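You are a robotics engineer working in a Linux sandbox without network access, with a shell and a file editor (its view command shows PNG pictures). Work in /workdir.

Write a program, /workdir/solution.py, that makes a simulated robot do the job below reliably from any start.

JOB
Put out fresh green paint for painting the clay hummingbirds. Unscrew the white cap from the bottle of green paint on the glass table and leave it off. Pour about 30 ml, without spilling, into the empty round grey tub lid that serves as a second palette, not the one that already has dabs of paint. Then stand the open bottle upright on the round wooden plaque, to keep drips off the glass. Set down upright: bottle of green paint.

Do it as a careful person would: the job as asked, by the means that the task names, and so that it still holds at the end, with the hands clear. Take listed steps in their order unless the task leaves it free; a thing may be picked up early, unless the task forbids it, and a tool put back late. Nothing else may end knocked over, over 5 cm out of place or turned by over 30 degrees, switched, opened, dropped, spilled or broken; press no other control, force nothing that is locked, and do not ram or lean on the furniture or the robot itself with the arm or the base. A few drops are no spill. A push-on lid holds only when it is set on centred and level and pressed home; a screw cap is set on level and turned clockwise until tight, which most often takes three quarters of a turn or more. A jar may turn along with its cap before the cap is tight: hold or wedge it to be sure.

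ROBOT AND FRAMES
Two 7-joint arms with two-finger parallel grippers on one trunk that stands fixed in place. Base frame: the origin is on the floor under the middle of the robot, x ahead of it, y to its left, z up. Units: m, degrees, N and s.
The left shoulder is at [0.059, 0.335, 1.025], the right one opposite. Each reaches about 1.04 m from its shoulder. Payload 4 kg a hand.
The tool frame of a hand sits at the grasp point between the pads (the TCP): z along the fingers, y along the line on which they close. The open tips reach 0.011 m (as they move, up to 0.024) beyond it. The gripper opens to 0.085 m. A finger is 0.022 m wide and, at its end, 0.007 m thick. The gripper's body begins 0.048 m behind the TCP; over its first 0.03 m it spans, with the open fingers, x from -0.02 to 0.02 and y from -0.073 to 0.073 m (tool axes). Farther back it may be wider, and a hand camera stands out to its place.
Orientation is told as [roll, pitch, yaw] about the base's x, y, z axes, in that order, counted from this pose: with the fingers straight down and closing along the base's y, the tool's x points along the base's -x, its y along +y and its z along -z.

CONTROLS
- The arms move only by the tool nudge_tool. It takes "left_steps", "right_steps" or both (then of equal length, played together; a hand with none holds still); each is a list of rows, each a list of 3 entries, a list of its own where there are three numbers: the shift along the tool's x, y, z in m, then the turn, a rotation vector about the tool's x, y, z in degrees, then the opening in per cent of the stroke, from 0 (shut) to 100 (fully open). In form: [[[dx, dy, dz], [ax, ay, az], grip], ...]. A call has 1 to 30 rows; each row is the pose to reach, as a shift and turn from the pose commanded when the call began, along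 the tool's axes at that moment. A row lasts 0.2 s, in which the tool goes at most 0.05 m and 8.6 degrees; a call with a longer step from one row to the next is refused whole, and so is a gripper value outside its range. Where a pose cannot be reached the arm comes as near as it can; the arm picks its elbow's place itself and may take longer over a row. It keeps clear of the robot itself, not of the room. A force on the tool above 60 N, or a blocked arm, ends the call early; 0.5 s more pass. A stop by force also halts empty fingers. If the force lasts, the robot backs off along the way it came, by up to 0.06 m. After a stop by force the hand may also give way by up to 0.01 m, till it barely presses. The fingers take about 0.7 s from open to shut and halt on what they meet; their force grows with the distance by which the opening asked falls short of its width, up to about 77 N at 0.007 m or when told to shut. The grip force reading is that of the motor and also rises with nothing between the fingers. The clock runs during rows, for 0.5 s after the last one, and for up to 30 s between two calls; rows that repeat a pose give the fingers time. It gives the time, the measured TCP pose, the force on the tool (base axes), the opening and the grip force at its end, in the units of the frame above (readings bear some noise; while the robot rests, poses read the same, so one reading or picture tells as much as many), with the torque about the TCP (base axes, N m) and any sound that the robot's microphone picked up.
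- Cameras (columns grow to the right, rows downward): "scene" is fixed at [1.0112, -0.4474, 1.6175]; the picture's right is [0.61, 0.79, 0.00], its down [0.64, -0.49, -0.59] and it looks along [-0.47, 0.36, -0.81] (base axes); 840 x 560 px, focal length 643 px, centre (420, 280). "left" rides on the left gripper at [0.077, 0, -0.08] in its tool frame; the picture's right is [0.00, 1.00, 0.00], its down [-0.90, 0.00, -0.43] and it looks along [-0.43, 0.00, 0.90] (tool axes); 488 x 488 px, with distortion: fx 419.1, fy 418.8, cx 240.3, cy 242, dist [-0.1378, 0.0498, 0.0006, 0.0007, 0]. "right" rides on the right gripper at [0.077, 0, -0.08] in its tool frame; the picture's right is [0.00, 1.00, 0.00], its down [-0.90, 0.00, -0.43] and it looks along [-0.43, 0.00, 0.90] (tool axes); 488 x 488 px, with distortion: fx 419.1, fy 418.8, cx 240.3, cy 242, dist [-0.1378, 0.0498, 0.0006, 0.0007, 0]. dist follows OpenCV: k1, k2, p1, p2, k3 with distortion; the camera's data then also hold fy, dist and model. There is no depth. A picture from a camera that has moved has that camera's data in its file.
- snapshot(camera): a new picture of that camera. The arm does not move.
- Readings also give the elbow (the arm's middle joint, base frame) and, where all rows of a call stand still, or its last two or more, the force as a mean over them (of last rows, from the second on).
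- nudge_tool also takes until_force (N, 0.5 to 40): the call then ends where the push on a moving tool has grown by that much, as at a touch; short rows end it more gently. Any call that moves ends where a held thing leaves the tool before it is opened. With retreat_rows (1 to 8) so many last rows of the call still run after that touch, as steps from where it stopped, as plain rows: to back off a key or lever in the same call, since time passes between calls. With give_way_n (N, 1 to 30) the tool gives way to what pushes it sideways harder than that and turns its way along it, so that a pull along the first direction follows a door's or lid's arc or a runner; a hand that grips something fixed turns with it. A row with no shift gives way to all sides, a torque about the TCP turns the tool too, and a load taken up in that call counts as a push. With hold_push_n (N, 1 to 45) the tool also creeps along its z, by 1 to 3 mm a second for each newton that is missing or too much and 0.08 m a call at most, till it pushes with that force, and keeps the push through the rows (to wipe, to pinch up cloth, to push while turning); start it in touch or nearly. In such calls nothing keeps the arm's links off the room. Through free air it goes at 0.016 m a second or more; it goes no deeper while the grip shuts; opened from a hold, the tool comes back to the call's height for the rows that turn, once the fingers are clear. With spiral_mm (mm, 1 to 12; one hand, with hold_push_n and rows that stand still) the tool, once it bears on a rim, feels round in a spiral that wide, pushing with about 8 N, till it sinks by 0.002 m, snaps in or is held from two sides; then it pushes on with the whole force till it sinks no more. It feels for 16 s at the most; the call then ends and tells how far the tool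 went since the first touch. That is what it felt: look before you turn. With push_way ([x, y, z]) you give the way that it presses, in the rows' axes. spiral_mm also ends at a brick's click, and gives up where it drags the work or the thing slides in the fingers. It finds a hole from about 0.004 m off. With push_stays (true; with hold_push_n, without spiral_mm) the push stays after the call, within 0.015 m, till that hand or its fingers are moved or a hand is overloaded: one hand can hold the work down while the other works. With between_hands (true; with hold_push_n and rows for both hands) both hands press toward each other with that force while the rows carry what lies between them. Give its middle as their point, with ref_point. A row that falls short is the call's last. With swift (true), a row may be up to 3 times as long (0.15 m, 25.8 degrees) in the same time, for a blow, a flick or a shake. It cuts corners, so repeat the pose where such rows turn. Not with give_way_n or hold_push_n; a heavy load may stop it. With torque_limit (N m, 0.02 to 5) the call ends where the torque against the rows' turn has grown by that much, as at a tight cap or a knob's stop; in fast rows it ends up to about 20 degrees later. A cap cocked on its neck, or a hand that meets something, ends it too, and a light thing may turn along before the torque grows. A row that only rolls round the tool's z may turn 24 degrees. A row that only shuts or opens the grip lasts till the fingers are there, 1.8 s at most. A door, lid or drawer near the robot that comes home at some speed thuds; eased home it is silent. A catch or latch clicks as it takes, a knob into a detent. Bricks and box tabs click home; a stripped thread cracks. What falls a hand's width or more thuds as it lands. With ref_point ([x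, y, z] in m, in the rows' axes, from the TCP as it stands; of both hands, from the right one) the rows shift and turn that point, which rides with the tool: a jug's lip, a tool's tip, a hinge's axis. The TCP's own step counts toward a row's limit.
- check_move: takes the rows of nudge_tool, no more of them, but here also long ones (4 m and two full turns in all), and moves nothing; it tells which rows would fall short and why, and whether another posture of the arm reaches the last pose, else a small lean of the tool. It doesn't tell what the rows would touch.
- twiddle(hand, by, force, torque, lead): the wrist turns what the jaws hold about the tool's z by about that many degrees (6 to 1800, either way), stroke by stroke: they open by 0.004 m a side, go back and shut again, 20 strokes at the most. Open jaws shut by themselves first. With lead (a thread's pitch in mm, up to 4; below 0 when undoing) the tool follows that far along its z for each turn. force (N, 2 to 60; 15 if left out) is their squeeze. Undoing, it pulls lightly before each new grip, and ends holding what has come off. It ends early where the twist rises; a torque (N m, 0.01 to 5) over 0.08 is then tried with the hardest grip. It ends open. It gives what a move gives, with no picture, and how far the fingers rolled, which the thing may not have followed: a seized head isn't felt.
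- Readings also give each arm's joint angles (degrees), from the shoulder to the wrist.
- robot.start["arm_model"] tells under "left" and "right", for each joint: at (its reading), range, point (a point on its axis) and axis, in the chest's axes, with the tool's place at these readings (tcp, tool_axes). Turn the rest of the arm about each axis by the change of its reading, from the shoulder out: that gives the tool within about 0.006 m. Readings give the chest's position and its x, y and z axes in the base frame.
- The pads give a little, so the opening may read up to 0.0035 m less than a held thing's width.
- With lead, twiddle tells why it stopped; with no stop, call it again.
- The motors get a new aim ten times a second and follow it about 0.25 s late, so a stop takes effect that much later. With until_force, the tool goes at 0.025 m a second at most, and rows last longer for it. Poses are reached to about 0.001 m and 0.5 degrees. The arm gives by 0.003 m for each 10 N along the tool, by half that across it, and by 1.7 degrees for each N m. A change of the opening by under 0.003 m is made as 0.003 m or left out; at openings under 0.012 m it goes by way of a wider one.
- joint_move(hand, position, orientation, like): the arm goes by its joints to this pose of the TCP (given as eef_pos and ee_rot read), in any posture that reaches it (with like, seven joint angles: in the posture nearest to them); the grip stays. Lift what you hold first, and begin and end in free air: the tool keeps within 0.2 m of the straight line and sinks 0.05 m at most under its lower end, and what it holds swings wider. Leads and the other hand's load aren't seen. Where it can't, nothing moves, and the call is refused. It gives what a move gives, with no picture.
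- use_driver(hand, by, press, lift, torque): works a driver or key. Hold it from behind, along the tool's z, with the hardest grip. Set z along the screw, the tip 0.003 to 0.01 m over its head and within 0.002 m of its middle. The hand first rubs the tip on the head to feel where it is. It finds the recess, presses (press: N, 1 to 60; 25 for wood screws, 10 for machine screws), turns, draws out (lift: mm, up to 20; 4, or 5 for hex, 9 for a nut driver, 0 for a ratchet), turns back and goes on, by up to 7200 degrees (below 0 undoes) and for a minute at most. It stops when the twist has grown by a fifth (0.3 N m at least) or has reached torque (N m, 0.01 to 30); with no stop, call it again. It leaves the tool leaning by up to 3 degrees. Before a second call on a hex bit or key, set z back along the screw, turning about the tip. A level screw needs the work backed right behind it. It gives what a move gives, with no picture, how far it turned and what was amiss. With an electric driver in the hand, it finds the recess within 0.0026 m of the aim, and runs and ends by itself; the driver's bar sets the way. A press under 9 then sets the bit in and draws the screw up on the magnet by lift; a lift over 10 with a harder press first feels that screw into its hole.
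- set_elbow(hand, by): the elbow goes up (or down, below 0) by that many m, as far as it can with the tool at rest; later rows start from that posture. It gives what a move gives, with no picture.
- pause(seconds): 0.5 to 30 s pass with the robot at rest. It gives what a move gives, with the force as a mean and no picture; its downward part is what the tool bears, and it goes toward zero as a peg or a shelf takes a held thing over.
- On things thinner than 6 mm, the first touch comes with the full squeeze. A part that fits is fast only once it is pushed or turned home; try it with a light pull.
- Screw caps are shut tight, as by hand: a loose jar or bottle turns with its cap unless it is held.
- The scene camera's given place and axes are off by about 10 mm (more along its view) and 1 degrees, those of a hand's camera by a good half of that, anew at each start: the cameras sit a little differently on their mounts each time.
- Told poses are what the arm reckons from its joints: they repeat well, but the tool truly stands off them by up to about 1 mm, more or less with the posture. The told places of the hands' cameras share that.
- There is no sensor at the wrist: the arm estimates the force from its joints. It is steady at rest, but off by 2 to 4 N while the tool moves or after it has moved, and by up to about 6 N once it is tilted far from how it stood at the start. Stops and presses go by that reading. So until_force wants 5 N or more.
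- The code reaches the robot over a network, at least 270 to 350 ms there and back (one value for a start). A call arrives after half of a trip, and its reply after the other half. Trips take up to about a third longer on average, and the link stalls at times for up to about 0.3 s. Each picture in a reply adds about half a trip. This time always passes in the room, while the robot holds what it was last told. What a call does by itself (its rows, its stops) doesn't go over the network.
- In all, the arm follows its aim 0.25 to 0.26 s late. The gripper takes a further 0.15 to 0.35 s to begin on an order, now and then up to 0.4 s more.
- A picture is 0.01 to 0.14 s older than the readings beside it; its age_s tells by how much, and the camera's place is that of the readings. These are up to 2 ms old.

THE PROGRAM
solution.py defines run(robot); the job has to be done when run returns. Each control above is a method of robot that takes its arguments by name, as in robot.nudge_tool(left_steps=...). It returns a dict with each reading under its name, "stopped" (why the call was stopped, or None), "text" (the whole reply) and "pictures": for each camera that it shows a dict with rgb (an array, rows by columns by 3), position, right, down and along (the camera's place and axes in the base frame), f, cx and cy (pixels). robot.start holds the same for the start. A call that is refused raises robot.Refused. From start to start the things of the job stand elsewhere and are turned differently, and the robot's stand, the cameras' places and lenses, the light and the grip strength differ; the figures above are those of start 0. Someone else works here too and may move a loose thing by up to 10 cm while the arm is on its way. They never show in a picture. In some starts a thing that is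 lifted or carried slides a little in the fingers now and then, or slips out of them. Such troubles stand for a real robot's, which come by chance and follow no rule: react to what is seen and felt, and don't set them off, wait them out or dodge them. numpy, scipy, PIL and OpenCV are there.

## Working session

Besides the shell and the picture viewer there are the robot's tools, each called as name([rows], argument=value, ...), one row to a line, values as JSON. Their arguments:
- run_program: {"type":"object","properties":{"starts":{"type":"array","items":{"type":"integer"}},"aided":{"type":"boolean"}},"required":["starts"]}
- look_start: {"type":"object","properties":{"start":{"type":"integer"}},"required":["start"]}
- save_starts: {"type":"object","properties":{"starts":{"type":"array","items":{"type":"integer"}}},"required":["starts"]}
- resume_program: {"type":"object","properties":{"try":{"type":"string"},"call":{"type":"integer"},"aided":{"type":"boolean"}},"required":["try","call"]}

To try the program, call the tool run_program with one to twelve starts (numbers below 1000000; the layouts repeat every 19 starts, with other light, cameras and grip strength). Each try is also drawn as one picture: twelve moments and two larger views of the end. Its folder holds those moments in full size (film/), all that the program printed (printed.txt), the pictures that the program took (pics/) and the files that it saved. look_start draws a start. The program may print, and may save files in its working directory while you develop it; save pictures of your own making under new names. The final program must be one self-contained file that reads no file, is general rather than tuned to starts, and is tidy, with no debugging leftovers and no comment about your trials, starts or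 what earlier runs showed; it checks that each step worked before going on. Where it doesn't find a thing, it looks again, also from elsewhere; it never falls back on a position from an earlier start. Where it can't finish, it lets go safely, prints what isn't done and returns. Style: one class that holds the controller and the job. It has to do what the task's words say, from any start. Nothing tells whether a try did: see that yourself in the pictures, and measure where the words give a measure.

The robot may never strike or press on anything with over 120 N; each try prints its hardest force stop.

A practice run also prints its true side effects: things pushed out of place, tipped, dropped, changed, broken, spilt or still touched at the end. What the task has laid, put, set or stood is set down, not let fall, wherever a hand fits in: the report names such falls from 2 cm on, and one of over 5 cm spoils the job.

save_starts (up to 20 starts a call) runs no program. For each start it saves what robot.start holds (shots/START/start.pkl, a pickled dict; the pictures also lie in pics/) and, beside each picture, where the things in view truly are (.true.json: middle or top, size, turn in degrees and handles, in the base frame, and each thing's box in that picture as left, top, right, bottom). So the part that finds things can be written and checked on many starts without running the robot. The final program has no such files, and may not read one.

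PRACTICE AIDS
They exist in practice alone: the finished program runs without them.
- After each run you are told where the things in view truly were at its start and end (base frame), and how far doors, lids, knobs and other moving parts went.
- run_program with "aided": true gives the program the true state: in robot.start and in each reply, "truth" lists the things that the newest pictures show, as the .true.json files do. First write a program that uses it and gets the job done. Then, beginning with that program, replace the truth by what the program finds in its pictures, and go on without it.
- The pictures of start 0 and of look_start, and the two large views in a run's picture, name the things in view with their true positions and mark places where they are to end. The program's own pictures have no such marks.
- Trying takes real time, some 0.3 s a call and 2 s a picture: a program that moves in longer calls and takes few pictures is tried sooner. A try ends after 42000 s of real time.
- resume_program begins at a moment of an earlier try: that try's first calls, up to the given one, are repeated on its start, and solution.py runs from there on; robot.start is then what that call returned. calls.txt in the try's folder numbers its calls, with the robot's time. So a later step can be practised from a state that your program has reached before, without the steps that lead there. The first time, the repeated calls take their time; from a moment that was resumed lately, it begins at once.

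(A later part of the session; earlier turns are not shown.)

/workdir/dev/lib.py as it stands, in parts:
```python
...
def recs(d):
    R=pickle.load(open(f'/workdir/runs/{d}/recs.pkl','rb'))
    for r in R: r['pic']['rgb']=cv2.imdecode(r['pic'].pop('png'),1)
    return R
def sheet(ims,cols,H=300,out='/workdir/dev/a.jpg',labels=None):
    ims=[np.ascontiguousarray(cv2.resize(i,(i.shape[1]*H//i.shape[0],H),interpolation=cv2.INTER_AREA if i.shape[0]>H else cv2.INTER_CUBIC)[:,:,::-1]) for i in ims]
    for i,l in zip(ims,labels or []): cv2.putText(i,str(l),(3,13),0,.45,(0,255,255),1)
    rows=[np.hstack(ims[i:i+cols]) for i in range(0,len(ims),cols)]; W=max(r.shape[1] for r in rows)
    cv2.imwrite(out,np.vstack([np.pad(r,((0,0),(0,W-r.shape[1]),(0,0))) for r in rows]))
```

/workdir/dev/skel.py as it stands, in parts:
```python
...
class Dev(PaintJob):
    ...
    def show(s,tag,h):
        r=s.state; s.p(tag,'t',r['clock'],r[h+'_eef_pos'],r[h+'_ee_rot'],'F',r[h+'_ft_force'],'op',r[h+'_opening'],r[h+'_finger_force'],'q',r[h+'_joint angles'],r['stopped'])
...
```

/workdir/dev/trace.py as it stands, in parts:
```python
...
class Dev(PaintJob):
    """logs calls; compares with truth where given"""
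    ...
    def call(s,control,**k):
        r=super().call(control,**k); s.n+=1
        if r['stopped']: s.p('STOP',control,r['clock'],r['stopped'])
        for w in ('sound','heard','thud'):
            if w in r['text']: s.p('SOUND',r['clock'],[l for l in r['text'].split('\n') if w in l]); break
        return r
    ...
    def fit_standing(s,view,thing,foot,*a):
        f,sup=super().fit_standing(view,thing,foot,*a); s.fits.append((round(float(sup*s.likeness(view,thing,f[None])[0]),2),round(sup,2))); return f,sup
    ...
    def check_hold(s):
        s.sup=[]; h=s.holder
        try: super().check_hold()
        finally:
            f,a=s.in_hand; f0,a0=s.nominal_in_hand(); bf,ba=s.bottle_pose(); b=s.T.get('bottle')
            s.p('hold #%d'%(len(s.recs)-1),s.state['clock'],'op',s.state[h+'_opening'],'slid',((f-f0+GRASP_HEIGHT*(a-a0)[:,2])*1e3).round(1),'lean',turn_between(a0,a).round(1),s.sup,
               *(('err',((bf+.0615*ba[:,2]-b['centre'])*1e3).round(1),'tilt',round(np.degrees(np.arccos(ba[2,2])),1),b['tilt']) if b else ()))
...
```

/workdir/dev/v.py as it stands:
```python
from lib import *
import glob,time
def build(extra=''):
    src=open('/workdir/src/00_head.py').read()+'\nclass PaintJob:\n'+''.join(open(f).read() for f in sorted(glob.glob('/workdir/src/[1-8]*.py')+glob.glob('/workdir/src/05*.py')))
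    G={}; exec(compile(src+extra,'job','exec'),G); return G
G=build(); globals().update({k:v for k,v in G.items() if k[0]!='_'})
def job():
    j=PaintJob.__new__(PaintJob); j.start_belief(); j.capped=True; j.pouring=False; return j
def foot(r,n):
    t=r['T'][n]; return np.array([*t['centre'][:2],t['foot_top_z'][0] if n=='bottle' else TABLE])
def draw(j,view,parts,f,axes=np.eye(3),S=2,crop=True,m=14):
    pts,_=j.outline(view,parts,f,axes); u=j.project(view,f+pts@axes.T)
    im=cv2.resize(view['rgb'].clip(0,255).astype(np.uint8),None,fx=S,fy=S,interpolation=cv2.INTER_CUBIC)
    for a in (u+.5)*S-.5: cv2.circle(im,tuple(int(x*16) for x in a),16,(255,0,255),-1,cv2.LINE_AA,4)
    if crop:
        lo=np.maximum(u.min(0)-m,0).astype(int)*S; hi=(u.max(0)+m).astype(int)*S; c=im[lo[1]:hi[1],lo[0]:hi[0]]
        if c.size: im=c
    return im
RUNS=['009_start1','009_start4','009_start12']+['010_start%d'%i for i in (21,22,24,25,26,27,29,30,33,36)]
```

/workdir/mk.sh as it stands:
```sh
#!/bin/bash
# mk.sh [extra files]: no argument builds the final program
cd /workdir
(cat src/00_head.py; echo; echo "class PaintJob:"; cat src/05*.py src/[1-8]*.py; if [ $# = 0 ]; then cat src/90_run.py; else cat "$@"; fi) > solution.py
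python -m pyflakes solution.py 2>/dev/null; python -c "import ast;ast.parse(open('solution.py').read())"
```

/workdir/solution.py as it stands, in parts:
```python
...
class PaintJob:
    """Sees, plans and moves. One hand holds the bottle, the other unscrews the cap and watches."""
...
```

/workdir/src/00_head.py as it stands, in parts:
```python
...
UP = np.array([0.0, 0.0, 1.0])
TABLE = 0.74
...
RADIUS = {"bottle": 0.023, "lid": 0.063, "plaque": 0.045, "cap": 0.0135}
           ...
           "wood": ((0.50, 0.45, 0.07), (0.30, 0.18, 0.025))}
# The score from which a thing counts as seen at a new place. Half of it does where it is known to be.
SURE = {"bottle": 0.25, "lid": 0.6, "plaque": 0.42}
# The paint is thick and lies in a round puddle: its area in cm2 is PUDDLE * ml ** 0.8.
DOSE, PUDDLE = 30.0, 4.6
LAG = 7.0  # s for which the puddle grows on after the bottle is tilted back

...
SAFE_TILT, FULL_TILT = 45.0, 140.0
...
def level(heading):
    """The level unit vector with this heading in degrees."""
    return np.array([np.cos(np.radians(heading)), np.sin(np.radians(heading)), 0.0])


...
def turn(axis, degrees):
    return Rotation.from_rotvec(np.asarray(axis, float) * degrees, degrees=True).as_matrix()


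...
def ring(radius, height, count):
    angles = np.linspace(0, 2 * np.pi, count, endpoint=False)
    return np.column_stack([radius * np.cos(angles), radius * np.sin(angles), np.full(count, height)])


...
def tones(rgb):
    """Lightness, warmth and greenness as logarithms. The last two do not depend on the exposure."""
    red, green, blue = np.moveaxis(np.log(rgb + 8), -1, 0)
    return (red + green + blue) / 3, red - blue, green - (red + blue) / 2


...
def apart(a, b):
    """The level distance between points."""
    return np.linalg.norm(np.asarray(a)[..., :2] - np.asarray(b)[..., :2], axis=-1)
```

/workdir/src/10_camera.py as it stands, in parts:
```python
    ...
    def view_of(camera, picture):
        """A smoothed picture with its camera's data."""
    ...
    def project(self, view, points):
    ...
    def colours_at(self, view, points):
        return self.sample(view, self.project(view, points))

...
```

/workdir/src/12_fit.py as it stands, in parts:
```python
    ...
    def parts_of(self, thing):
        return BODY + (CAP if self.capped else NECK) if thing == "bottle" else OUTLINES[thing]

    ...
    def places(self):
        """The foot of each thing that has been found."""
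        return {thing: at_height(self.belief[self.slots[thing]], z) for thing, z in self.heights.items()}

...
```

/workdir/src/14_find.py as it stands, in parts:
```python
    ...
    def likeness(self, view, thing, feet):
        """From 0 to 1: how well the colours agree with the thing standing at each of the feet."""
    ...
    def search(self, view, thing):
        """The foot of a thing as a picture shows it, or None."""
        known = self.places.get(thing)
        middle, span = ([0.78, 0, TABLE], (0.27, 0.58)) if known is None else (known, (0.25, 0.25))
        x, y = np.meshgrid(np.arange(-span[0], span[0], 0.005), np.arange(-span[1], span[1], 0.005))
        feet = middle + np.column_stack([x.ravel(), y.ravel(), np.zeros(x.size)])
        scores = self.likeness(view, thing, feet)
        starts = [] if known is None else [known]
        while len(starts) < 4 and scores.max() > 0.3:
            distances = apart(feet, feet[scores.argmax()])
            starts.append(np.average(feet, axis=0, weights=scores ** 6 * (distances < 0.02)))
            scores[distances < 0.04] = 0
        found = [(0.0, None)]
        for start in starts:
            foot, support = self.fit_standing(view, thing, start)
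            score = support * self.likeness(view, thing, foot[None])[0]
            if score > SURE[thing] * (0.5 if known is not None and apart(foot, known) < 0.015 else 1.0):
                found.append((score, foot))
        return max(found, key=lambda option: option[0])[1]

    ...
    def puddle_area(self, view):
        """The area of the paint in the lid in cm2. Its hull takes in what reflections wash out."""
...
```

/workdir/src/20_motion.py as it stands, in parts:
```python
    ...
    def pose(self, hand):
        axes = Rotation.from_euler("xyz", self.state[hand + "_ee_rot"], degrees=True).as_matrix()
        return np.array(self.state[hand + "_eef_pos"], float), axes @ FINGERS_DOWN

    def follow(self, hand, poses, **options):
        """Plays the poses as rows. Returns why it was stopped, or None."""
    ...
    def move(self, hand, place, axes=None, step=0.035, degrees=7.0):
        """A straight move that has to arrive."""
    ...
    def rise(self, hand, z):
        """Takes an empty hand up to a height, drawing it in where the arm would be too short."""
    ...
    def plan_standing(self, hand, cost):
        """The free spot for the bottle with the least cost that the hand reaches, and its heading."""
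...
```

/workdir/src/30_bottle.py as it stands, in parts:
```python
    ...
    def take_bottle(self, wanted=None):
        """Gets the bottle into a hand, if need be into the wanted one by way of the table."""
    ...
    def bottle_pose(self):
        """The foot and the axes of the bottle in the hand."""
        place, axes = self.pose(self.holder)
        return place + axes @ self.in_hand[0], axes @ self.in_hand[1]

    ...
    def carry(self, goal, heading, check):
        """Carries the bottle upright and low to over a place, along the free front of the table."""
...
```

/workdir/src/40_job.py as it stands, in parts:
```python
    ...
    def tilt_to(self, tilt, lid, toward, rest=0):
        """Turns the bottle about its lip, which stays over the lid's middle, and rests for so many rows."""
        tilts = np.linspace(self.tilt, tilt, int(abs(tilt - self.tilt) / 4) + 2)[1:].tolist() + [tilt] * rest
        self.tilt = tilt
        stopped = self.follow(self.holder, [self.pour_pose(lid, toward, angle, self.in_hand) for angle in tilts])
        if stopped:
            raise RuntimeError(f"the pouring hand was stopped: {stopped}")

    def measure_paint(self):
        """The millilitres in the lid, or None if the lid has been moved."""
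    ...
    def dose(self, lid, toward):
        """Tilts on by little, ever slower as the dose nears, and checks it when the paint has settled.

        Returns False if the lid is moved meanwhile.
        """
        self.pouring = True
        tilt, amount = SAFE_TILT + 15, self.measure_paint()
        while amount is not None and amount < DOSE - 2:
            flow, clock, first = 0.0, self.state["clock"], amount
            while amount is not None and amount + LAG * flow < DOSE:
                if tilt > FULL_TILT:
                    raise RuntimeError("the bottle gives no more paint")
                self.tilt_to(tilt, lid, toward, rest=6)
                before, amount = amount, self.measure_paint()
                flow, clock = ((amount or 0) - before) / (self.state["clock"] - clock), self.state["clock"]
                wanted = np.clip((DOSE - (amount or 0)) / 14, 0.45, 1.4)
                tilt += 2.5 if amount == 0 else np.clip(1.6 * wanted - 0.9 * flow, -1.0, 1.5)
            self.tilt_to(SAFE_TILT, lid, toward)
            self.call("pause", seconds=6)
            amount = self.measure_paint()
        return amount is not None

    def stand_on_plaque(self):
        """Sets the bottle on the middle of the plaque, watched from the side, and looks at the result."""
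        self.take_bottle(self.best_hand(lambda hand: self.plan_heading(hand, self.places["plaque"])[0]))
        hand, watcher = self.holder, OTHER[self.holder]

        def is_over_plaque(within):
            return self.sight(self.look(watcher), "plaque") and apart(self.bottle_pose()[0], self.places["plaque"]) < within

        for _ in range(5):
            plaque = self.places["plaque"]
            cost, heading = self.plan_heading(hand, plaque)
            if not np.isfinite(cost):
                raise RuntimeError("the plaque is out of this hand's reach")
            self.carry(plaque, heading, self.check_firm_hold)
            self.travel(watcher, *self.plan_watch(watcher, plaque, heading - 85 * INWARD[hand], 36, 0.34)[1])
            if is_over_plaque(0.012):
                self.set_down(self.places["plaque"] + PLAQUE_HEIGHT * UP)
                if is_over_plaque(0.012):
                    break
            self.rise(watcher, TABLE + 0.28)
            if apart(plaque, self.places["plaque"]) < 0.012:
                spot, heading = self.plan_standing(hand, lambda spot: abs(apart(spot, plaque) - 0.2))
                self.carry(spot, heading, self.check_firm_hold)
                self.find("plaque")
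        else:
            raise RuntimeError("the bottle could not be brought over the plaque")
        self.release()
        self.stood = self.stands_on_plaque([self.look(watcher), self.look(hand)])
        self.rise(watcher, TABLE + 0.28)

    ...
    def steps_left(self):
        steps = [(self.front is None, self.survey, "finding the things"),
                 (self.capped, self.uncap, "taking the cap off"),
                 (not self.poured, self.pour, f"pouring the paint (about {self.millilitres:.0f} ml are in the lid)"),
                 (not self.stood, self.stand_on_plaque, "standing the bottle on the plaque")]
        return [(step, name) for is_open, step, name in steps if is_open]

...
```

View /workdir/runs/013_start22/film.png

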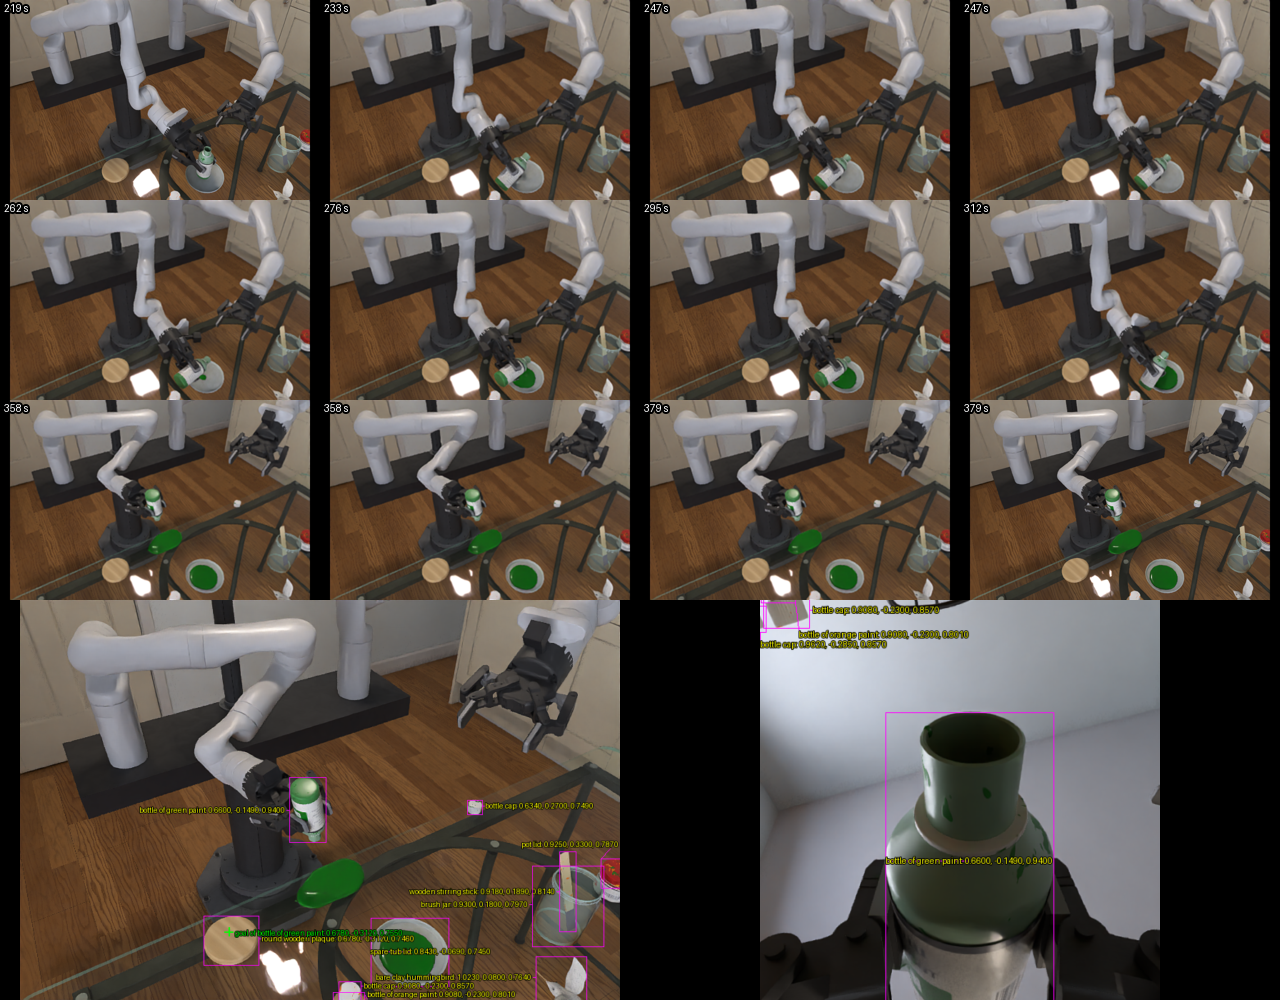

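```bash
cd /workdir/dev; cat > show.py <<'E'
from v import *
import sys
# show.py run thing n n n ...
run,th=sys.argv[1:3]; R=recs(run); ims=[];L=[]; j=job()
for n in map(int,sys.argv[3:]):
    r=R[n]; v=j.view_of(r['cam'],r['pic']); j.belief=r['belief'].copy(); j.capped=r['capped']; j.pouring=True; j.heights={k:p[2] for k,p in r['places'].items()}
    if th in j.places:
        f,s=j.fit_standing(v,th,j.places[th]); ims.append(draw(j,v,j.parts_of(th),f,S=2,crop=False)); L.append('%d %s %s s%.2f l%.2f'%(n,r['tag'],r['cam'],s,j.likeness(v,th,f[None])[0]))
        if th!='bottle':
            t=np.array(tones(j.colours_at(v,f+ring(RADIUS[th]*.8,.011,10)))); t[0]-=v['light']; print(n,t.round(2))
    else: ims.append(r['pic']['rgb']); L.append('%d %s %s'%(n,r['tag'],r['cam']))
sheet(ims,4,440,labels=L)
E
python show.py 011_start22 plaque 63 65 66 67
```

```text
63 [[ 0.21  0.53  0.51  0.23  0.33  0.34  0.24  0.2  -0.01  0.33]
 [ 0.41  0.4   0.43  0.59  0.57  0.47  0.33  0.38  0.24  0.2 ]
 [ 0.02  0.03  0.04  0.05  0.07  0.04  0.01  0.03  0.01  0.01]]
65 [[ 0.2   0.47  0.46  0.15  0.26  0.17  0.29  0.17 -1.12 -1.09]
 [ 0.39  0.37  0.45  0.63  0.59  0.4   0.38  0.37  0.55  0.31]
 [ 0.03  0.03  0.05  0.07  0.07  0.04  0.03  0.02  0.59  0.95]]
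66 [[ 0.09  0.4   0.35  0.06  0.19  0.31  0.38  0.31 -0.95 -0.99]
 [ 0.4   0.38  0.44  0.64  0.59  0.47  0.43  0.47  0.46  0.29]
 [ 0.03  0.03  0.05  0.07  0.08  0.05  0.04  0.04  0.89  0.86]]
67 [[ 0.39  0.28 -0.19  0.33  0.34  0.51  0.55  0.46  0.48  0.28]
 [-0.04  0.06  0.15  0.55  0.53  0.45  0.42  0.49  0.46  0.41]
 [ 0.19  0.19  0.14  0.07  0.08  0.07  0.07  0.06  0.07  0.06]]
```

View /workdir/dev/a.jpg

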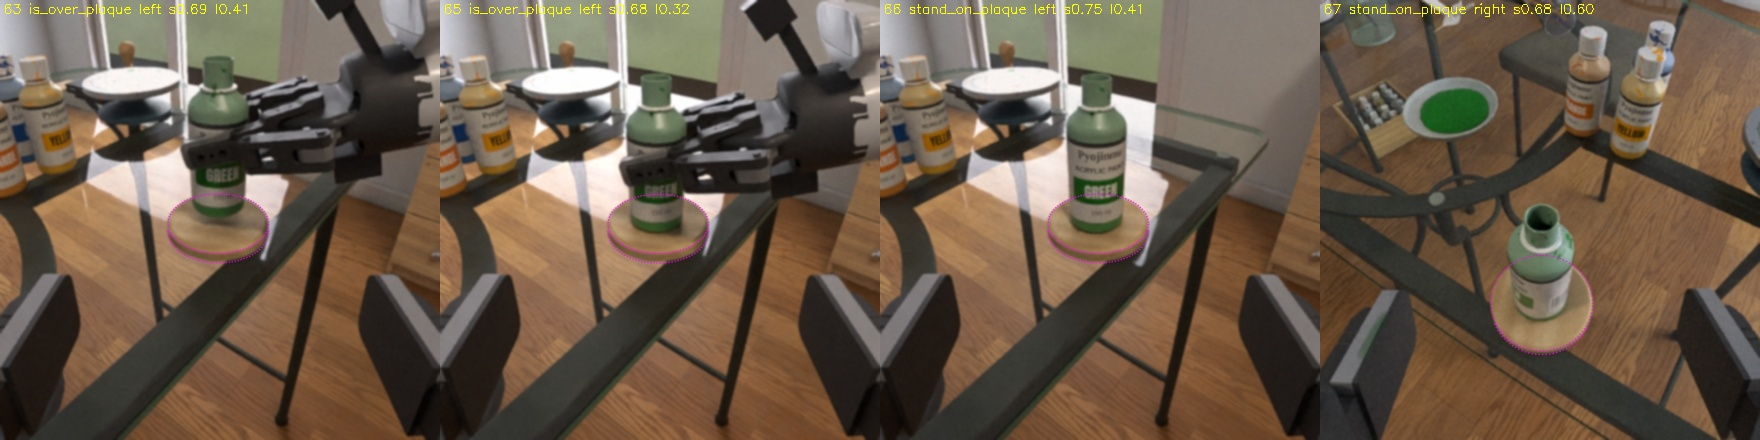

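```bash
cd /workdir; python - <<'E'
s=open('src/00_head.py').read()
s=s.replace("# The score from which a thing counts as seen at a new place. Half of it does where it is known to be.","# The score for outline and colour from which a thing counts as seen at a new place.")
s=s.replace('30.0, 4.6','30.0, 4.95').replace('LAG = 7.0','LAG = 2.5')
open('src/00_head.py','w').write(s)
s=open('src/14_find.py').read()
a=s.index('            score = support *'); b=s.index('        return max(found')
s=s[:a]+'''            likeness = self.likeness(view, thing, foot[None])[0]
            in_place = known is not None and apart(foot, known) < 0.015 and support > 0.48 and likeness > 0.12
            if in_place or support * likeness > SURE[thing]:
                found.append((support * likeness, foot))
'''+s[b:]
open('src/14_find.py','w').write(s)
s=open('src/40_job.py').read()
a=s.index('        tilt, amount = SAFE_TILT + 15'); b=s.index('    def stand_on_plaque')
s=s[:a]+'''        tilt, amount = SAFE_TILT + 18, self.measure_paint()
        while amount is not None and amount < DOSE - 1.5:
            flow, clock = 0.0, self.state["clock"]
            while amount + LAG * flow < DOSE:
                if tilt > FULL_TILT:
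                    raise RuntimeError("the bottle gives no more paint")
                self.tilt_to(tilt, lid, toward, rest=3)
                before, amount = amount, self.measure_paint()
                if amount is None:
                    return False
                flow, clock = (amount - before) / (self.state["clock"] - clock), self.state["clock"]
                wanted = np.clip((DOSE - amount) / 12, 0.5, 1.4)
                tilt += 3.0 if amount == 0 else np.clip(1.7 * wanted - 0.9 * flow, -3.0, 1.5)
                if amount + LAG * flow < DOSE:
                    self.check_hold()
            self.tilt_to(SAFE_TILT, lid, toward)
            self.call("pause", seconds=6)
            amount = self.measure_paint()
        return amount is not None

'''+s[b:]
open('src/40_job.py','w').write(s)
E
cat > dev/calib.py <<'E'

def dump(j):
    j.take_bottle('right'); f=j.bottle_pose()[0]; lid=j.places['lid']
    spot,hd=j.plan_standing('right',lambda q:apart(q,f)+10*(apart(q,lid)<.22)+10*(apart(q,j.places['plaque'])<.13))
    j.rise('left',TABLE+.4); j.carry(spot,hd,j.check_hold)
    p,a=j.pose('right'); p=p+.04*UP; j.move('right',p,step=.02)
    j.follow('right',[(p,turn(level(hd),-t)@a) for t in np.arange(5,171,5)])
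    j.call('pause',seconds=25)
def run(robot):
    d=Dev(robot)
    try:
        if MODE=='A': d.steps_left=lambda:[x for x in PaintJob.steps_left(d) if x[0] in(d.survey,d.uncap)]
        d.run(); dump(d)
    except Exception as e: d.p(traceback.format_exc()); print('CRASH',repr(e)[:200])
    pickle.dump(d.recs,open('recs.pkl','wb'))
E
echo "MODE='B'" > dev/B.py; echo "MODE='A'" > dev/A.py; ./mk.sh dev/trace.py dev/calib.py dev/B.py
```

```text
(no output)
```

run_program(starts=[38,40,41,43,47,51,53,54], aided=true)

```text
start 38: the program ran to its end; ended at 353 s after 176 calls; force stops 0; side effects: paint green tipped; spilled 48 ml or g; paint green is still touched; something was spilt; picture: runs/014_start38/film.png
truly, at the start (base frame, m): bottle of green paint middle [0.643, 0.093, 0.801], turned -91.0 degrees; spare tub lid middle [0.668, 0.294, 0.745], turned -1.0 degrees; round wooden plaque middle [0.696, -0.409, 0.746], turned 95.0 degrees; bottle cap middle [0.643, 0.093, 0.857], turned -91.0 degrees
truly, at the end (base frame, m): bottle of green paint middle [0.731, -0.28, 0.863], turned 96.0 degrees; spare tub lid middle [0.668, 0.294, 0.745], turned -1.0 degrees; round wooden plaque middle [0.696, -0.409, 0.746], turned 95.0 degrees; bottle cap middle [0.905, -0.295, 0.857], turned -80.0 degrees; bottle cap middle [0.908, -0.23, 0.857], turned -100.0 degrees; bottle of yellow paint middle [0.905, -0.295, 0.801], turned -80.0 degrees; bottle of orange paint middle [0.908, -0.23, 0.801], turned -100.0 degrees; bottle cap middle [0.962, -0.285, 0.857], turned -70.0 degrees; bottle of blue paint middle [0.962, -0.285, 0.801], turned -70.0 degrees; turntable plate middle [0.97, -0.48, 0.787], turned to -0.0 degrees (shut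 0.0, open 360.0); painting turntable middle [0.97, -0.48, 0.76], turned 0.0 degrees; used-up paint tub middle [0.9, -0.605, 0.755], turned 20.0 degrees
truly, parts that move: turntable plate turns from 0 (shut) to 360 (open) degrees: -0 at the start, -0 to -0 on the way, -0 at the end; ink pad lid turns from 0 (shut) to 180 (open) degrees: -0 at the start, -0 to -0 on the way, -0 at the end
Done, with about 42 ml of paint in the lid.

start 40: the program ran to its end; ended at 353 s after 161 calls; force stops 0; side effects: paint green tipped; spilled 57 ml or g; paint green is still touched; something was spilt; picture: runs/014_start40/film.png
truly, at the start (base frame, m): bottle of green paint middle [0.691, -0.131, 0.801], turned 73.0 degrees; spare tub lid middle [0.797, 0.203, 0.745], turned -165.0 degrees; round wooden plaque middle [0.794, -0.351, 0.746], turned 90.0 degrees; bottle cap middle [0.691, -0.131, 0.857], turned 73.0 degrees
truly, at the end (base frame, m): bottle of green paint middle [0.778, -0.22, 0.862], turned -72.0 degrees; spare tub lid middle [0.797, 0.203, 0.745], turned -165.0 degrees; round wooden plaque middle [0.794, -0.351, 0.746], turned 90.0 degrees; bottle cap middle [0.955, -0.245, 0.857], turned -80.0 degrees; bottle cap middle [0.958, -0.18, 0.857], turned -100.0 degrees; bottle of yellow paint middle [0.955, -0.245, 0.801], turned -80.0 degrees; bottle of orange paint middle [0.958, -0.18, 0.801], turned -100.0 degrees; bottle cap middle [1.012, -0.235, 0.857], turned -70.0 degrees; bottle of blue paint middle [1.012, -0.235, 0.801], turned -70.0 degrees; turntable plate middle [1.02, -0.43, 0.787], turned to -0.0 degrees (shut 0.0, open 360.0); painting turntable middle [1.02, -0.43, 0.76], turned 0.0 degrees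; used-up paint tub middle [0.95, -0.555, 0.755], turned 20.0 degrees
truly, parts that move: turntable plate turns from 0 (shut) to 360 (open) degrees: -0 at the start, -0 to -0 on the way, -0 at the end; ink pad lid turns from 0 (shut) to 180 (open) degrees: -0 at the start, -0 to -0 on the way, -0 at the end
Done, with about 31 ml of paint in the lid.

start 41: the program ran to its end; ended at 332 s after 164 calls; force stops 0; side effects: paint green tipped; spilled 32 ml or g; paint green is still touched; something was spilt; picture: runs/014_start41/film.png
truly, at the start (base frame, m): bottle of green paint middle [0.672, 0.145, 0.801], turned -142.0 degrees; spare tub lid middle [0.843, -0.069, 0.745], turned 33.0 degrees; round wooden plaque middle [0.678, -0.312, 0.746], turned -158.0 degrees; bottle cap middle [0.672, 0.145, 0.857], turned -142.0 degrees; bottle cap middle [0.908, -0.23, 0.857], turned -100.0 degrees; bottle cap middle [0.905, -0.295, 0.857], turned -80.0 degrees; bottle of orange paint middle [0.908, -0.23, 0.801], turned -100.0 degrees
truly, at the end (base frame, m): bottle of green paint middle [0.659, -0.439, 0.864], turned -173.0 degrees; spare tub lid middle [0.843, -0.069, 0.745], turned 33.0 degrees; round wooden plaque middle [0.678, -0.312, 0.746], turned -158.0 degrees; bottle cap middle [0.905, -0.295, 0.857], turned -80.0 degrees; bottle of yellow paint middle [0.905, -0.295, 0.801], turned -80.0 degrees; turntable plate middle [0.97, -0.48, 0.787], turned to -0.0 degrees (shut 0.0, open 360.0); bottle cap middle [0.908, -0.23, 0.857], turned -100.0 degrees; bottle of orange paint middle [0.908, -0.23, 0.801], turned -100.0 degrees; painting turntable middle [0.97, -0.48, 0.76], turned 0.0 degrees; bottle cap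 middle [0.962, -0.285, 0.857], turned -70.0 degrees; bottle of blue paint middle [0.962, -0.285, 0.801], turned -70.0 degrees
truly, parts that move: turntable plate turns from 0 (shut) to 360 (open) degrees: -0 at the start, -0 to -0 on the way, -0 at the end
Done, with about 29 ml of paint in the lid.

start 43: the program ran to its end; ended at 1694 s after 962 calls; force stops 0; side effects: paint green tipped; spilled 43 ml or g; paint green is still touched; something was spilt; picture: runs/014_start43/film.png
truly, at the start (base frame, m): bottle of green paint middle [0.674, -0.033, 0.801], turned 139.0 degrees; spare tub lid middle [0.761, 0.254, 0.745], turned -109.0 degrees; round wooden plaque middle [0.81, -0.143, 0.746], turned 156.0 degrees; bottle cap middle [0.674, -0.033, 0.857], turned 139.0 degrees; bottle cap middle [0.908, -0.18, 0.857], turned -100.0 degrees; bottle cap middle [0.905, -0.245, 0.857], turned -80.0 degrees
truly, at the end (base frame, m): bottle of green paint middle [0.703, -0.31, 0.865], turned -158.0 degrees; spare tub lid middle [0.761, 0.254, 0.745], turned -109.0 degrees; round wooden plaque middle [0.81, -0.143, 0.746], turned 156.0 degrees; bottle cap middle [0.905, -0.245, 0.857], turned -80.0 degrees; bottle of yellow paint middle [0.905, -0.245, 0.801], turned -80.0 degrees; bottle cap middle [0.908, -0.18, 0.857], turned -100.0 degrees; bottle of orange paint middle [0.908, -0.18, 0.801], turned -100.0 degrees; bottle cap middle [0.962, -0.235, 0.857], turned -70.0 degrees; bottle of blue paint middle [0.962, -0.235, 0.801], turned -70.0 degrees; turntable plate middle [0.97, -0.43, 0.787], turned to -0.0 degrees (shut 0.0, open 360.0); painting turntable middle [0.97, -0.43, 0.76], turned 0.0 degrees;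 used-up paint tub middle [0.9, -0.555, 0.755], turned 20.0 degrees; ink pad lid middle [1.107, -0.466, 0.756], turned to -0.0 degrees (shut 0.0, open 180.0)
truly, parts that move: turntable plate turns from 0 (shut) to 360 (open) degrees: -0 at the start, -0 to -0 on the way, -0 at the end; ink pad lid turns from 0 (shut) to 180 (open) degrees: -0 at the start, -0 to -0 on the way, -0 at the end
Setback in standing the bottle on the plaque: the bottle could not be brought over the plaque.
Setback in standing the bottle on the plaque: the bottle could not be brought over the plaque.
Setback in standing the bottle on the plaque: the bottle has slid in the fingers.
Setback in standing the bottle on the plaque: the bottle has slid in the fingers.
Setback in standing the bottle on the plaque: the bottle could not be brought over the plaque.
Setback in standing the bottle on the plaque: the bottle could not be brought over the plaque.
Setback in standing the bottle on the plaque: the bottle could not be brought over the plaque.
Not done: standing the bottle on the plaque.

start 47: the program ran to its end; ended at 332 s after 153 calls; force stops 0; side effects: paint green tipped; spilled 36 ml or g; paint green is still touched; something was spilt; picture: runs/014_start47/film.png
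truly, at the start (base frame, m): bottle of green paint middle [0.68, 0.092, 0.801], turned -62.0 degrees; spare tub lid middle [0.789, -0.045, 0.745], turned -50.0 degrees; round wooden plaque middle [0.754, -0.239, 0.746], turned -133.0 degrees; bottle cap middle [0.68, 0.092, 0.857], turned -62.0 degrees
truly, at the end (base frame, m): bottle of green paint middle [0.705, -0.363, 0.867], turned 98.0 degrees; spare tub lid middle [0.789, -0.045, 0.745], turned -50.0 degrees; round wooden plaque middle [0.754, -0.239, 0.746], turned -133.0 degrees; bottle cap middle [0.905, -0.295, 0.857], turned -80.0 degrees; bottle of yellow paint middle [0.905, -0.295, 0.801], turned -80.0 degrees; bottle cap middle [0.908, -0.23, 0.857], turned -100.0 degrees; bottle of orange paint middle [0.908, -0.23, 0.801], turned -100.0 degrees; bottle cap middle [0.962, -0.285, 0.857], turned -70.0 degrees; bottle of blue paint middle [0.962, -0.285, 0.801], turned -70.0 degrees; turntable plate middle [0.97, -0.48, 0.787], turned to -0.0 degrees (shut 0.0, open 360.0); painting turntable middle [0.97, -0.48, 0.76], turned 0.0 degrees; used-up paint tub middle [0.9, -0.605, 0.755], turned 20.0 degrees; ink pad lid middle [1.107, -0.516, 0.756], turned to -0.0 degrees (shut 0.0, open 180.0); ink pad middle [1.107, -0.516, 0.747], turned 0.0 degrees
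truly, parts that move: turntable plate turns from 0 (shut) to 360 (open) degrees: -0 at the start, -0 to -0 on the way, -0 at the end; ink pad lid turns from 0 (shut) to 180 (open) degrees: -0 at the start, -0 to -0 on the way, -0 at the end
Done, with about 30 ml of paint in the lid.

start 51: the program ran to its end; ended at 413 s after 200 calls; force stops 0; side effects: paint green tipped; spilled 50 ml or g; paint green is still touched; something was spilt; picture: runs/014_start51/film.png
truly, at the start (base frame, m): bottle of green paint middle [0.829, 0.019, 0.801], turned 12.0 degrees; spare tub lid middle [0.684, 0.306, 0.745], turned -77.0 degrees; round wooden plaque middle [0.806, -0.394, 0.746], turned -127.0 degrees
truly, at the end (base frame, m): bottle of green paint middle [0.688, -0.332, 0.872], turned 45.0 degrees; spare tub lid middle [0.684, 0.306, 0.745], turned -77.0 degrees; round wooden plaque middle [0.806, -0.394, 0.746], turned -127.0 degrees; bottle cap middle [0.905, -0.245, 0.857], turned -80.0 degrees; bottle of yellow paint middle [0.905, -0.245, 0.801], turned -80.0 degrees; bottle cap middle [0.908, -0.18, 0.857], turned -100.0 degrees; bottle of orange paint middle [0.908, -0.18, 0.801], turned -100.0 degrees; bottle cap middle [0.962, -0.235, 0.857], turned -70.0 degrees; bottle of blue paint middle [0.962, -0.235, 0.801], turned -70.0 degrees; turntable plate middle [0.97, -0.43, 0.787], turned to -0.0 degrees (shut 0.0, open 360.0); painting turntable middle [0.97, -0.43, 0.76], turned 0.0 degrees; used-up paint tub middle [0.9, -0.555, 0.755], turned 20.0 degrees; bottle cap middle [0.633, 0.42, 0.749], turned -33.0 degrees
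truly, parts that move: turntable plate turns from 0 (shut) to 360 (open) degrees: -0 at the start, -0 to -0 on the way, -0 at the end; ink pad lid turns from 0 (shut) to 180 (open) degrees: -0 at the start, -0 to -0 on the way, -0 at the end
Setback in taking the cap off: the cap is not seen from above.
Done, with about 32 ml of paint in the lid.

start 53: the program ran to its end; ended at 355 s after 171 calls; force stops 0; side effects: paint green tipped; spilled 45 ml or g; paint green is still touched; something was spilt; picture: runs/014_start53/film.png
truly, at the start (base frame, m): bottle of green paint middle [0.846, -0.095, 0.801], turned 171.0 degrees; spare tub lid middle [0.792, 0.241, 0.745], turned 179.0 degrees; round wooden plaque middle [0.801, -0.277, 0.746], turned -88.0 degrees; bottle cap middle [0.846, -0.095, 0.857], turned 171.0 degrees
truly, at the end (base frame, m): bottle of green paint middle [0.753, -0.401, 0.858], turned -156.0 degrees; spare tub lid middle [0.792, 0.241, 0.745], turned 179.0 degrees; round wooden plaque middle [0.801, -0.277, 0.746], turned -88.0 degrees; used-up paint tub middle [0.95, -0.505, 0.755], turned 20.0 degrees; turntable plate middle [1.02, -0.38, 0.787], turned to -0.0 degrees (shut 0.0, open 360.0); bottle cap middle [0.955, -0.195, 0.857], turned -80.0 degrees; painting turntable middle [1.02, -0.38, 0.76], turned 0.0 degrees; bottle of yellow paint middle [0.955, -0.195, 0.801], turned -80.0 degrees; bottle cap middle [1.012, -0.185, 0.857], turned -70.0 degrees; bottle cap middle [0.958, -0.13, 0.857], turned -100.0 degrees; bottle of blue paint middle [1.012, -0.185, 0.801], turned -70.0 degrees; bottle of orange paint middle [0.958, -0.13, 0.801], turned -100.0 degrees; ink pad lid middle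 [1.157, -0.416, 0.756], turned to -0.0 degrees (shut 0.0, open 180.0); ink pad middle [1.157, -0.416, 0.747], turned 0.0 degrees; rubber stamp middle [1.16, -0.495, 0.779], turned 0.0 degrees
truly, parts that move: turntable plate turns from 0 (shut) to 360 (open) degrees: -0 at the start, -0 to -0 on the way, -0 at the end; ink pad lid turns from 0 (shut) to 180 (open) degrees: -0 at the start, -0 to -0 on the way, -0 at the end
Done, with about 34 ml of paint in the lid.

start 54: the program ran to its end; ended at 378 s after 195 calls; force stops 0; side effects: paint green tipped; spilled 34 ml or g; paint green is still touched; something was spilt; picture: runs/014_start54/film.png
truly, at the start (base frame, m): bottle of green paint middle [0.814, -0.004, 0.801], turned -150.0 degrees; spare tub lid middle [0.772, 0.219, 0.745], turned 35.0 degrees; round wooden plaque middle [0.69, -0.172, 0.746], turned 49.0 degrees; bottle cap middle [0.814, -0.004, 0.857], turned -150.0 degrees; wooden stirring stick middle [0.918, 0.289, 0.814], turned 8.0 degrees
truly, at the end (base frame, m): bottle of green paint middle [0.717, -0.041, 0.865], turned 178.0 degrees; spare tub lid middle [0.772, 0.219, 0.745], turned 35.0 degrees; round wooden plaque middle [0.69, -0.172, 0.746], turned 49.0 degrees; bottle cap middle [0.908, -0.13, 0.857], turned -100.0 degrees; bottle of orange paint middle [0.908, -0.13, 0.801], turned -100.0 degrees; bottle cap middle [0.905, -0.195, 0.857], turned -80.0 degrees; bottle of yellow paint middle [0.905, -0.195, 0.801], turned -80.0 degrees; bottle cap middle [0.629, 0.21, 0.749], turned 167.0 degrees; wooden stirring stick middle [0.918, 0.289, 0.814], turned 8.0 degrees; brush jar middle [0.93, 0.28, 0.797], turned 0.0 degrees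; bare clay hummingbird middle [1.023, 0.18, 0.764], turned -160.0 degrees; plastic cup middle [1.115, 0.039, 0.772], turned -37.0 degrees; turntable plate middle [0.97, -0.38, 0.787], turned to -0.0 degrees (shut 0.0, open 360.0); painting turntable middle [0.97, -0.38, 0.76], turned 0.0 degrees
truly, parts that move: turntable plate turns from 0 (shut) to 360 (open) degrees: -0 at the start, -0 to -0 on the way, -0 at the end
Setback in taking the cap off: the cap is not seen from above.
Done, with about 30 ml of paint in the lid.
```

```bash
cd /workdir; for s in 38 40 41 43 47 51 53 54; do echo "== $s"; grep 'paint #' runs/014_start$s/log.txt | grep -v 'ml 0.0' | awk '{printf "%s@%s:%s(%s) ",$3,$5,$7,$9}'; echo; done; for s in 51 54; do grep -B3 -m1 EXC runs/014_start$s/log.txt | cut -c1-170; done; grep -A22 -m1 '> stand_on' runs/014_start43/log.txt | cut -c1-170
```

```text
== 38
179.9@87.0:1.6(7.4) 182.8@88.5:6.6(22.4) 185.7@89.3:12.2(36.6) 188.6@90.0:17.5(48.9) 191.6@90.1:21.5(57.7) 194.5@90.1:24.3(63.7) 197.4@90.1:26.5(68.2) 200.4@90.3:28.1(71.3) 203.3@90.6:28.0(71.1) 206.3@91.5:28.0(71.1) 209.2@92.4:28.0(71.1) 212.1@93.2:27.9(71.0) 215.1@94.1:27.9(71.0) 218.1@94.9:26.6(68.4) 221.0@96.2:31.4(78.0) 231.9@45.0:41.7(97.9) 
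== 40
196.0@87.0:2.8(11.3) 199.1@88.5:9.5(29.9) 202.1@89.0:14.8(42.8) 205.6@89.5:19.9(54.2) 208.7@89.6:23.3(61.5) 212.3@89.6:25.7(66.5) 215.8@89.8:27.4(70.0) 218.8@90.2:28.8(72.9) 229.7@45.0:30.8(76.8) 
== 41
187.5@93.0:2.5(10.3) 190.3@94.5:8.2(26.7) 193.1@95.0:13.2(38.9) 196.1@95.8:17.2(48.1) 199.4@96.4:21.0(56.6) 202.6@96.7:23.9(62.7) 205.4@96.7:26.0(67.0) 208.6@96.9:28.2(71.6) 211.8@97.1:29.4(73.9) 222.9@45.0:29.3(73.7) 
== 43
196.0@93.0:5.8(20.3) 198.6@93.4:15.2(43.7) 201.3@92.3:20.0(54.5) 204.0@92.1:22.1(59.0) 206.7@92.5:23.5(62.0) 209.4@92.9:24.6(64.1) 212.1@93.4:25.3(65.7) 214.8@94.1:27.2(69.5) 217.5@94.3:29.1(73.4) 228.2@45.0:31.6(78.4) 
== 47
184.8@90.0:0.2(1.6) 187.9@91.5:2.8(11.3) 191.3@93.0:7.1(23.8) 194.3@94.2:11.7(35.4) 197.3@95.2:16.7(47.0) 200.8@95.6:21.4(57.4) 203.8@95.6:24.3(63.5) 207.2@95.6:26.6(68.3) 210.7@95.9:28.8(72.8) 222.1@45.0:29.7(74.7) 
== 51
242.4@87.0:0.4(2.4) 245.9@88.5:4.1(15.4) 249.4@89.9:9.4(29.7) 252.9@91.0:14.7(42.6) 256.5@91.7:20.2(54.8) 260.0@91.8:24.9(64.7) 263.4@91.4:27.3(69.7) 266.9@91.6:28.5(72.1) 270.3@92.2:29.8(74.8) 281.3@45.0:32.1(79.4) 
== 53
198.5@90.0:2.6(10.7) 201.9@91.5:9.6(30.3) 205.3@92.0:15.7(44.8) 208.7@92.4:20.6(55.7) 212.1@92.5:24.7(64.4) 215.5@92.2:26.7(68.6) 218.9@92.6:28.4(71.9) 222.3@93.0:28.3(71.8) 225.6@93.8:29.8(74.9) 236.6@45.0:33.6(82.3) 
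== 54
233.2@90.0:0.1(0.5) 236.1@91.5:2.6(10.8) 239.0@93.0:7.0(23.4) 241.9@94.0:11.9(35.8) 244.9@94.9:16.3(46.2) 247.8@95.5:19.9(54.2) 251.2@95.8:23.0(60.8) 254.5@96.0:26.1(67.3) 257.9@96.0:28.4(71.9) 261.2@96.2:30.1(75.5) 272.2@45.0:30.5(76.2) 
    hold #15 62.8 op 0.0412 slid [-1.1, 0.5, 2.8] lean [0.0, -4.6, -0.0] [0.67] err [7.8, 2.8, -0.3] tilt 0.2 4
  > reach_for_cap 62.8 call 32 left
    sight #16 left bottle False [0.652, 0.0999, 0.74] moved 0.0 err  [(0.14, 0.45), (0.14, 0.45)]
    EXC RuntimeError('the cap is not seen from above')
    hold #13 56.7 op 0.0417 slid [-0.1, -1.0, 4.7] lean [0.0, -4.3, -0.0] [0.58] err [3.7, 2.0, -1.4] tilt 0.1 4
  > reach_for_cap 56.7 call 29 left
    sight #14 left bottle False [0.6375, 0.071, 0.74] moved 0.0 err  [(0.17, 0.45), (0.17, 0.45)]
    EXC RuntimeError('the cap is not seen from above')
> stand_on_plaque 234.0 call 121
  > carry 234.0 call 121 [0.8056, -0.1449, 0.74] 9.324
    hold #62 236.0 op 0.0417 slid [-1.7, 0.5, -1.7] lean [-0.0, -1.3, -0.0] [0.71] err [-0.9, 0.3, -0.4] tilt 0.4 0
    hold #63 238.5 op 0.0417 slid [-1.5, 0.3, -2.0] lean [-0.0, -1.3, -0.0] [0.69] err [-1.3, -0.3, -0.5] tilt 0.3 0
    hold #64 241.0 op 0.0417 slid [-1.7, 0.6, -1.4] lean [-0.0, -1.3, -0.0] [0.68] err [-0.6, -0.1, 0.1] tilt 0.2 0
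    hold #65 243.7 op 0.0417 slid [-2.3, 0.3, -2.1] lean [-0.0, -0.7, -0.0] [0.72] err [-0.6, 0.2, -0.8] tilt 0.7 0
    hold #66 245.4 op 0.0417 slid [-2.1, 0.6, -2.2] lean [-0.0, -0.6, -0.0] [0.73] err [-0.7, 0.1, -0.8] tilt 0.5 1
  sight #67 left plaque True [0.8085, -0.1412, 0.74] moved 4.7 err [-1.5, 1.8] [(0.18, 0.62), (0.1, 0.6)]
  > set_down 250.3 call 134 [0.8085, -0.1412, 0.752]
    STOP nudge_tool 255.1 stopped in row 11 (right hand): the force on the tool changed by as much as was asked; the commanded pose now lies on the row's line, as far alo
    touch right -0.0004 [-2.5, -4.5, 3.5]
    hold #68 255.1 op 0.0417 slid [-1.7, 0.3, -1.5] lean [-0.0, -0.9, 0.0] [0.72] err [0.3, 0.4, -0.6] tilt 0.1 0
  sight #69 left plaque False [0.8085, -0.1412, 0.74] moved 0.0 err  [(0.1, 0.28), (0.08, 0.43)]
  > carry 258.1 call 139 [0.624, -0.06, 0.74] 1.0061
    hold #70 259.5 op 0.0417 slid [-1.5, 0.1, -1.5] lean [-0.0, -1.0, 0.0] [0.73] err [-0.1, 0.8, -0.7] tilt 0.3 1
    hold #71 261.2 op 0.0417 slid [-2.4, 1.1, -1.8] lean [-0.0, -0.8, 0.0] [0.74] err [-0.3, 0.3, -0.5] tilt 0.1 0
    hold #72 263.8 op 0.0417 slid [-2.0, 0.3, -1.2] lean [-0.0, -0.9, 0.0] [0.74] err [0.1, 0.6, -0.7] tilt 0.2 0
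    hold #73 266.3 op 0.0417 slid [-1.4, 0.4, -0.5] lean [-0.0, -1.1, 0.0] [0.75] err [-0.4, 0.1, -0.8] tilt 0.4 1
  > find 266.3 call 147 plaque
    sight #74 left plaque True [0.8087, -0.1423, 0.74] moved 1.1 err [-1.3, 0.7] [(0.64, 0.71), (0.62, 0.7)]
  > carry 274.5 call 149 [0.8087, -0.1423, 0.74] 9.4548
    hold #75 277.1 op 0.0417 slid [-1.4, 0.5, -1.6] lean [-0.0, -1.2, 0.0] [0.64] err [-0.3, 0.6, -0.5] tilt 0.3 0
    hold #76 279.7 op 0.0417 slid [-1.2, 0.4, -2.0] lean [-0.0, -0.9, 0.0] [0.72] err [0.4, -0.2, -0.4] tilt 0.1 0
```

```bash
cd /workdir; cat src/40_job.py | sed -n '75,175p'
```

```text
        self.grip(hand, AROUND_CAP)
        self.rise(hand, TABLE + 0.12)
        self.grip(hand, OPEN)

    def pour(self):
        """Takes the bottle over the lid and doses the paint while the other hand watches the puddle."""
        self.find("lid")
        self.take_bottle(self.best_hand(lambda hand: self.plan_pour(hand)[0]))
        watcher = OTHER[self.holder]
        for _ in range(4):
            cost, toward, watch = self.plan_pour(self.holder)
            if not np.isfinite(cost):
                raise RuntimeError("the lid is out of this hand's reach")
            lid = self.places["lid"]
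            self.carry(lid - MOUTH_RADIUS * level(toward[0]), toward[0] - 90 * toward[1], self.check_firm_hold)
            self.travel(watcher, *watch)
            try:
                self.tilt_to(SAFE_TILT, lid, toward)
                self.check_firm_hold()
                if self.sight(self.look(watcher), "lid") and apart(lid, self.places["lid"]) < 0.015:
                    lid = self.places["lid"]
                    self.poured = self.dose(lid, toward)
            finally:
                self.tilt_to(0.0, lid, toward)
                self.rise(watcher, TABLE + 0.28)
            if self.poured:
                return
            self.find("lid")
        raise RuntimeError("the lid does not stay in its place")

    def tilt_to(self, tilt, lid, toward, rest=0):
        """Turns the bottle about its lip, which stays over the lid's middle, and rests for so many rows."""
        tilts = np.linspace(self.tilt, tilt, int(abs(tilt - self.tilt) / 4) + 2)[1:].tolist() + [tilt] * rest
        self.tilt = tilt
        stopped = self.follow(self.holder, [self.pour_pose(lid, toward, angle, self.in_hand) for angle in tilts])
        if stopped:
            raise RuntimeError(f"the pouring hand was stopped: {stopped}")

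    def measure_paint(self):
        """The millilitres in the lid, or None if the lid has been moved."""
        view = self.look(OTHER[self.holder])
        foot = self.search(view, "lid")
        if foot is None or apart(foot, self.places["lid"]) > 0.012:
            return None
        self.millilitres = (self.puddle_area(view) / PUDDLE) ** 1.25
        return self.millilitres

    def dose(self, lid, toward):
        """Tilts on by little, ever slower as the dose nears, and checks it when the paint has settled.

        Returns False if the lid is moved meanwhile.
        """
        self.pouring = True
        tilt, amount = SAFE_TILT + 18, self.measure_paint()
        while amount is not None and amount < DOSE - 1.5:
            flow, clock = 0.0, self.state["clock"]
            while amount + LAG * flow < DOSE:
                if tilt > FULL_TILT:
                    raise RuntimeError("the bottle gives no more paint")
                self.tilt_to(tilt, lid, toward, rest=3)
                before, amount = amount, self.measure_paint()
                if amount is None:
                    return False
                flow, clock = (amount - before) / (self.state["clock"] - clock), self.state["clock"]
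                wanted = np.clip((DOSE - amount) / 12, 0.5, 1.4)
                tilt += 3.0 if amount == 0 else np.clip(1.7 * wanted - 0.9 * flow, -3.0, 1.5)
                if amount + LAG * flow < DOSE:
                    self.check_hold()
            self.tilt_to(SAFE_TILT, lid, toward)
            self.call("pause", seconds=6)
            amount = self.measure_paint()
        return amount is not None

    def stand_on_plaque(self):
        """Sets the bottle on the middle of the plaque, watched from the side, and looks at the result."""
        self.take_bottle(self.best_hand(lambda hand: self.plan_heading(hand, self.places["plaque"])[0]))
        hand, watcher = self.holder, OTHER[self.holder]

        def is_over_plaque(within):
            return self.sight(self.look(watcher), "plaque") and apart(self.bottle_pose()[0], self.places["plaque"]) < within

        for _ in range(5):
            plaque = self.places["plaque"]
            cost, heading = self.plan_heading(hand, plaque)
            if not np.isfinite(cost):
                raise RuntimeError("the plaque is out of this hand's reach")
            self.carry(plaque, heading, self.check_firm_hold)
            self.travel(watcher, *self.plan_watch(watcher, plaque, heading - 85 * INWARD[hand], 36, 0.34)[1])
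            if is_over_plaque(0.012):
                self.set_down(self.places["plaque"] + PLAQUE_HEIGHT * UP)
                if is_over_plaque(0.012):
                    break
            self.rise(watcher, TABLE + 0.28)
            if apart(plaque, self.places["plaque"]) < 0.012:
                spot, heading = self.plan_standing(hand, lambda spot: abs(apart(spot, plaque) - 0.2))
                self.carry(spot, heading, self.check_firm_hold)
                self.find("plaque")
        else:
            raise RuntimeError("the bottle could not be brought over the plaque")
        self.release()
        self.stood = self.stands_on_plaque([self.look(watcher), self.look(hand)])
```

```bash
cd /workdir/dev; cat > pud.py <<'E'
from v import *
import sys
j=job(); j.pouring=True; ims=[];L=[]
for a in sys.argv[1:]:
    run,k=a.split(':'); R=[r for r in recs(run) if r['tag']=='measure_paint']
    for r in R[-int(k):]:
        v=j.view_of(r['cam'],r['pic']); j.belief=r['belief'].copy(); j.heights={k:p[2] for k,p in r['places'].items()}
        u=j.project(v,j.places['lid']).astype(int); ims.append(r['pic']['rgb'][max(u[1]-190,0):u[1]+100,u[0]-125:u[0]+125]); L.append('%s t%.0f %.1f A%.1f'%(run[9:],r['state']['clock'],r['tilt'],j.puddle_area(v)))
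sheet(ims,6,340,labels=L)
E
python pud.py 014_start38:12 014_start53:6; cp a.jpg b.jpg; python show.py 014_start43 plaque 67 69 >/dev/null; cp a.jpg c.jpg; python show.py 014_start51 bottle 15 16;  python - <<'E'
import cv2,numpy as np
cv2.imwrite('a.jpg',np.hstack([cv2.imread('c.jpg'),cv2.imread('a.jpg')]))
E
```

```text
(no output)
```

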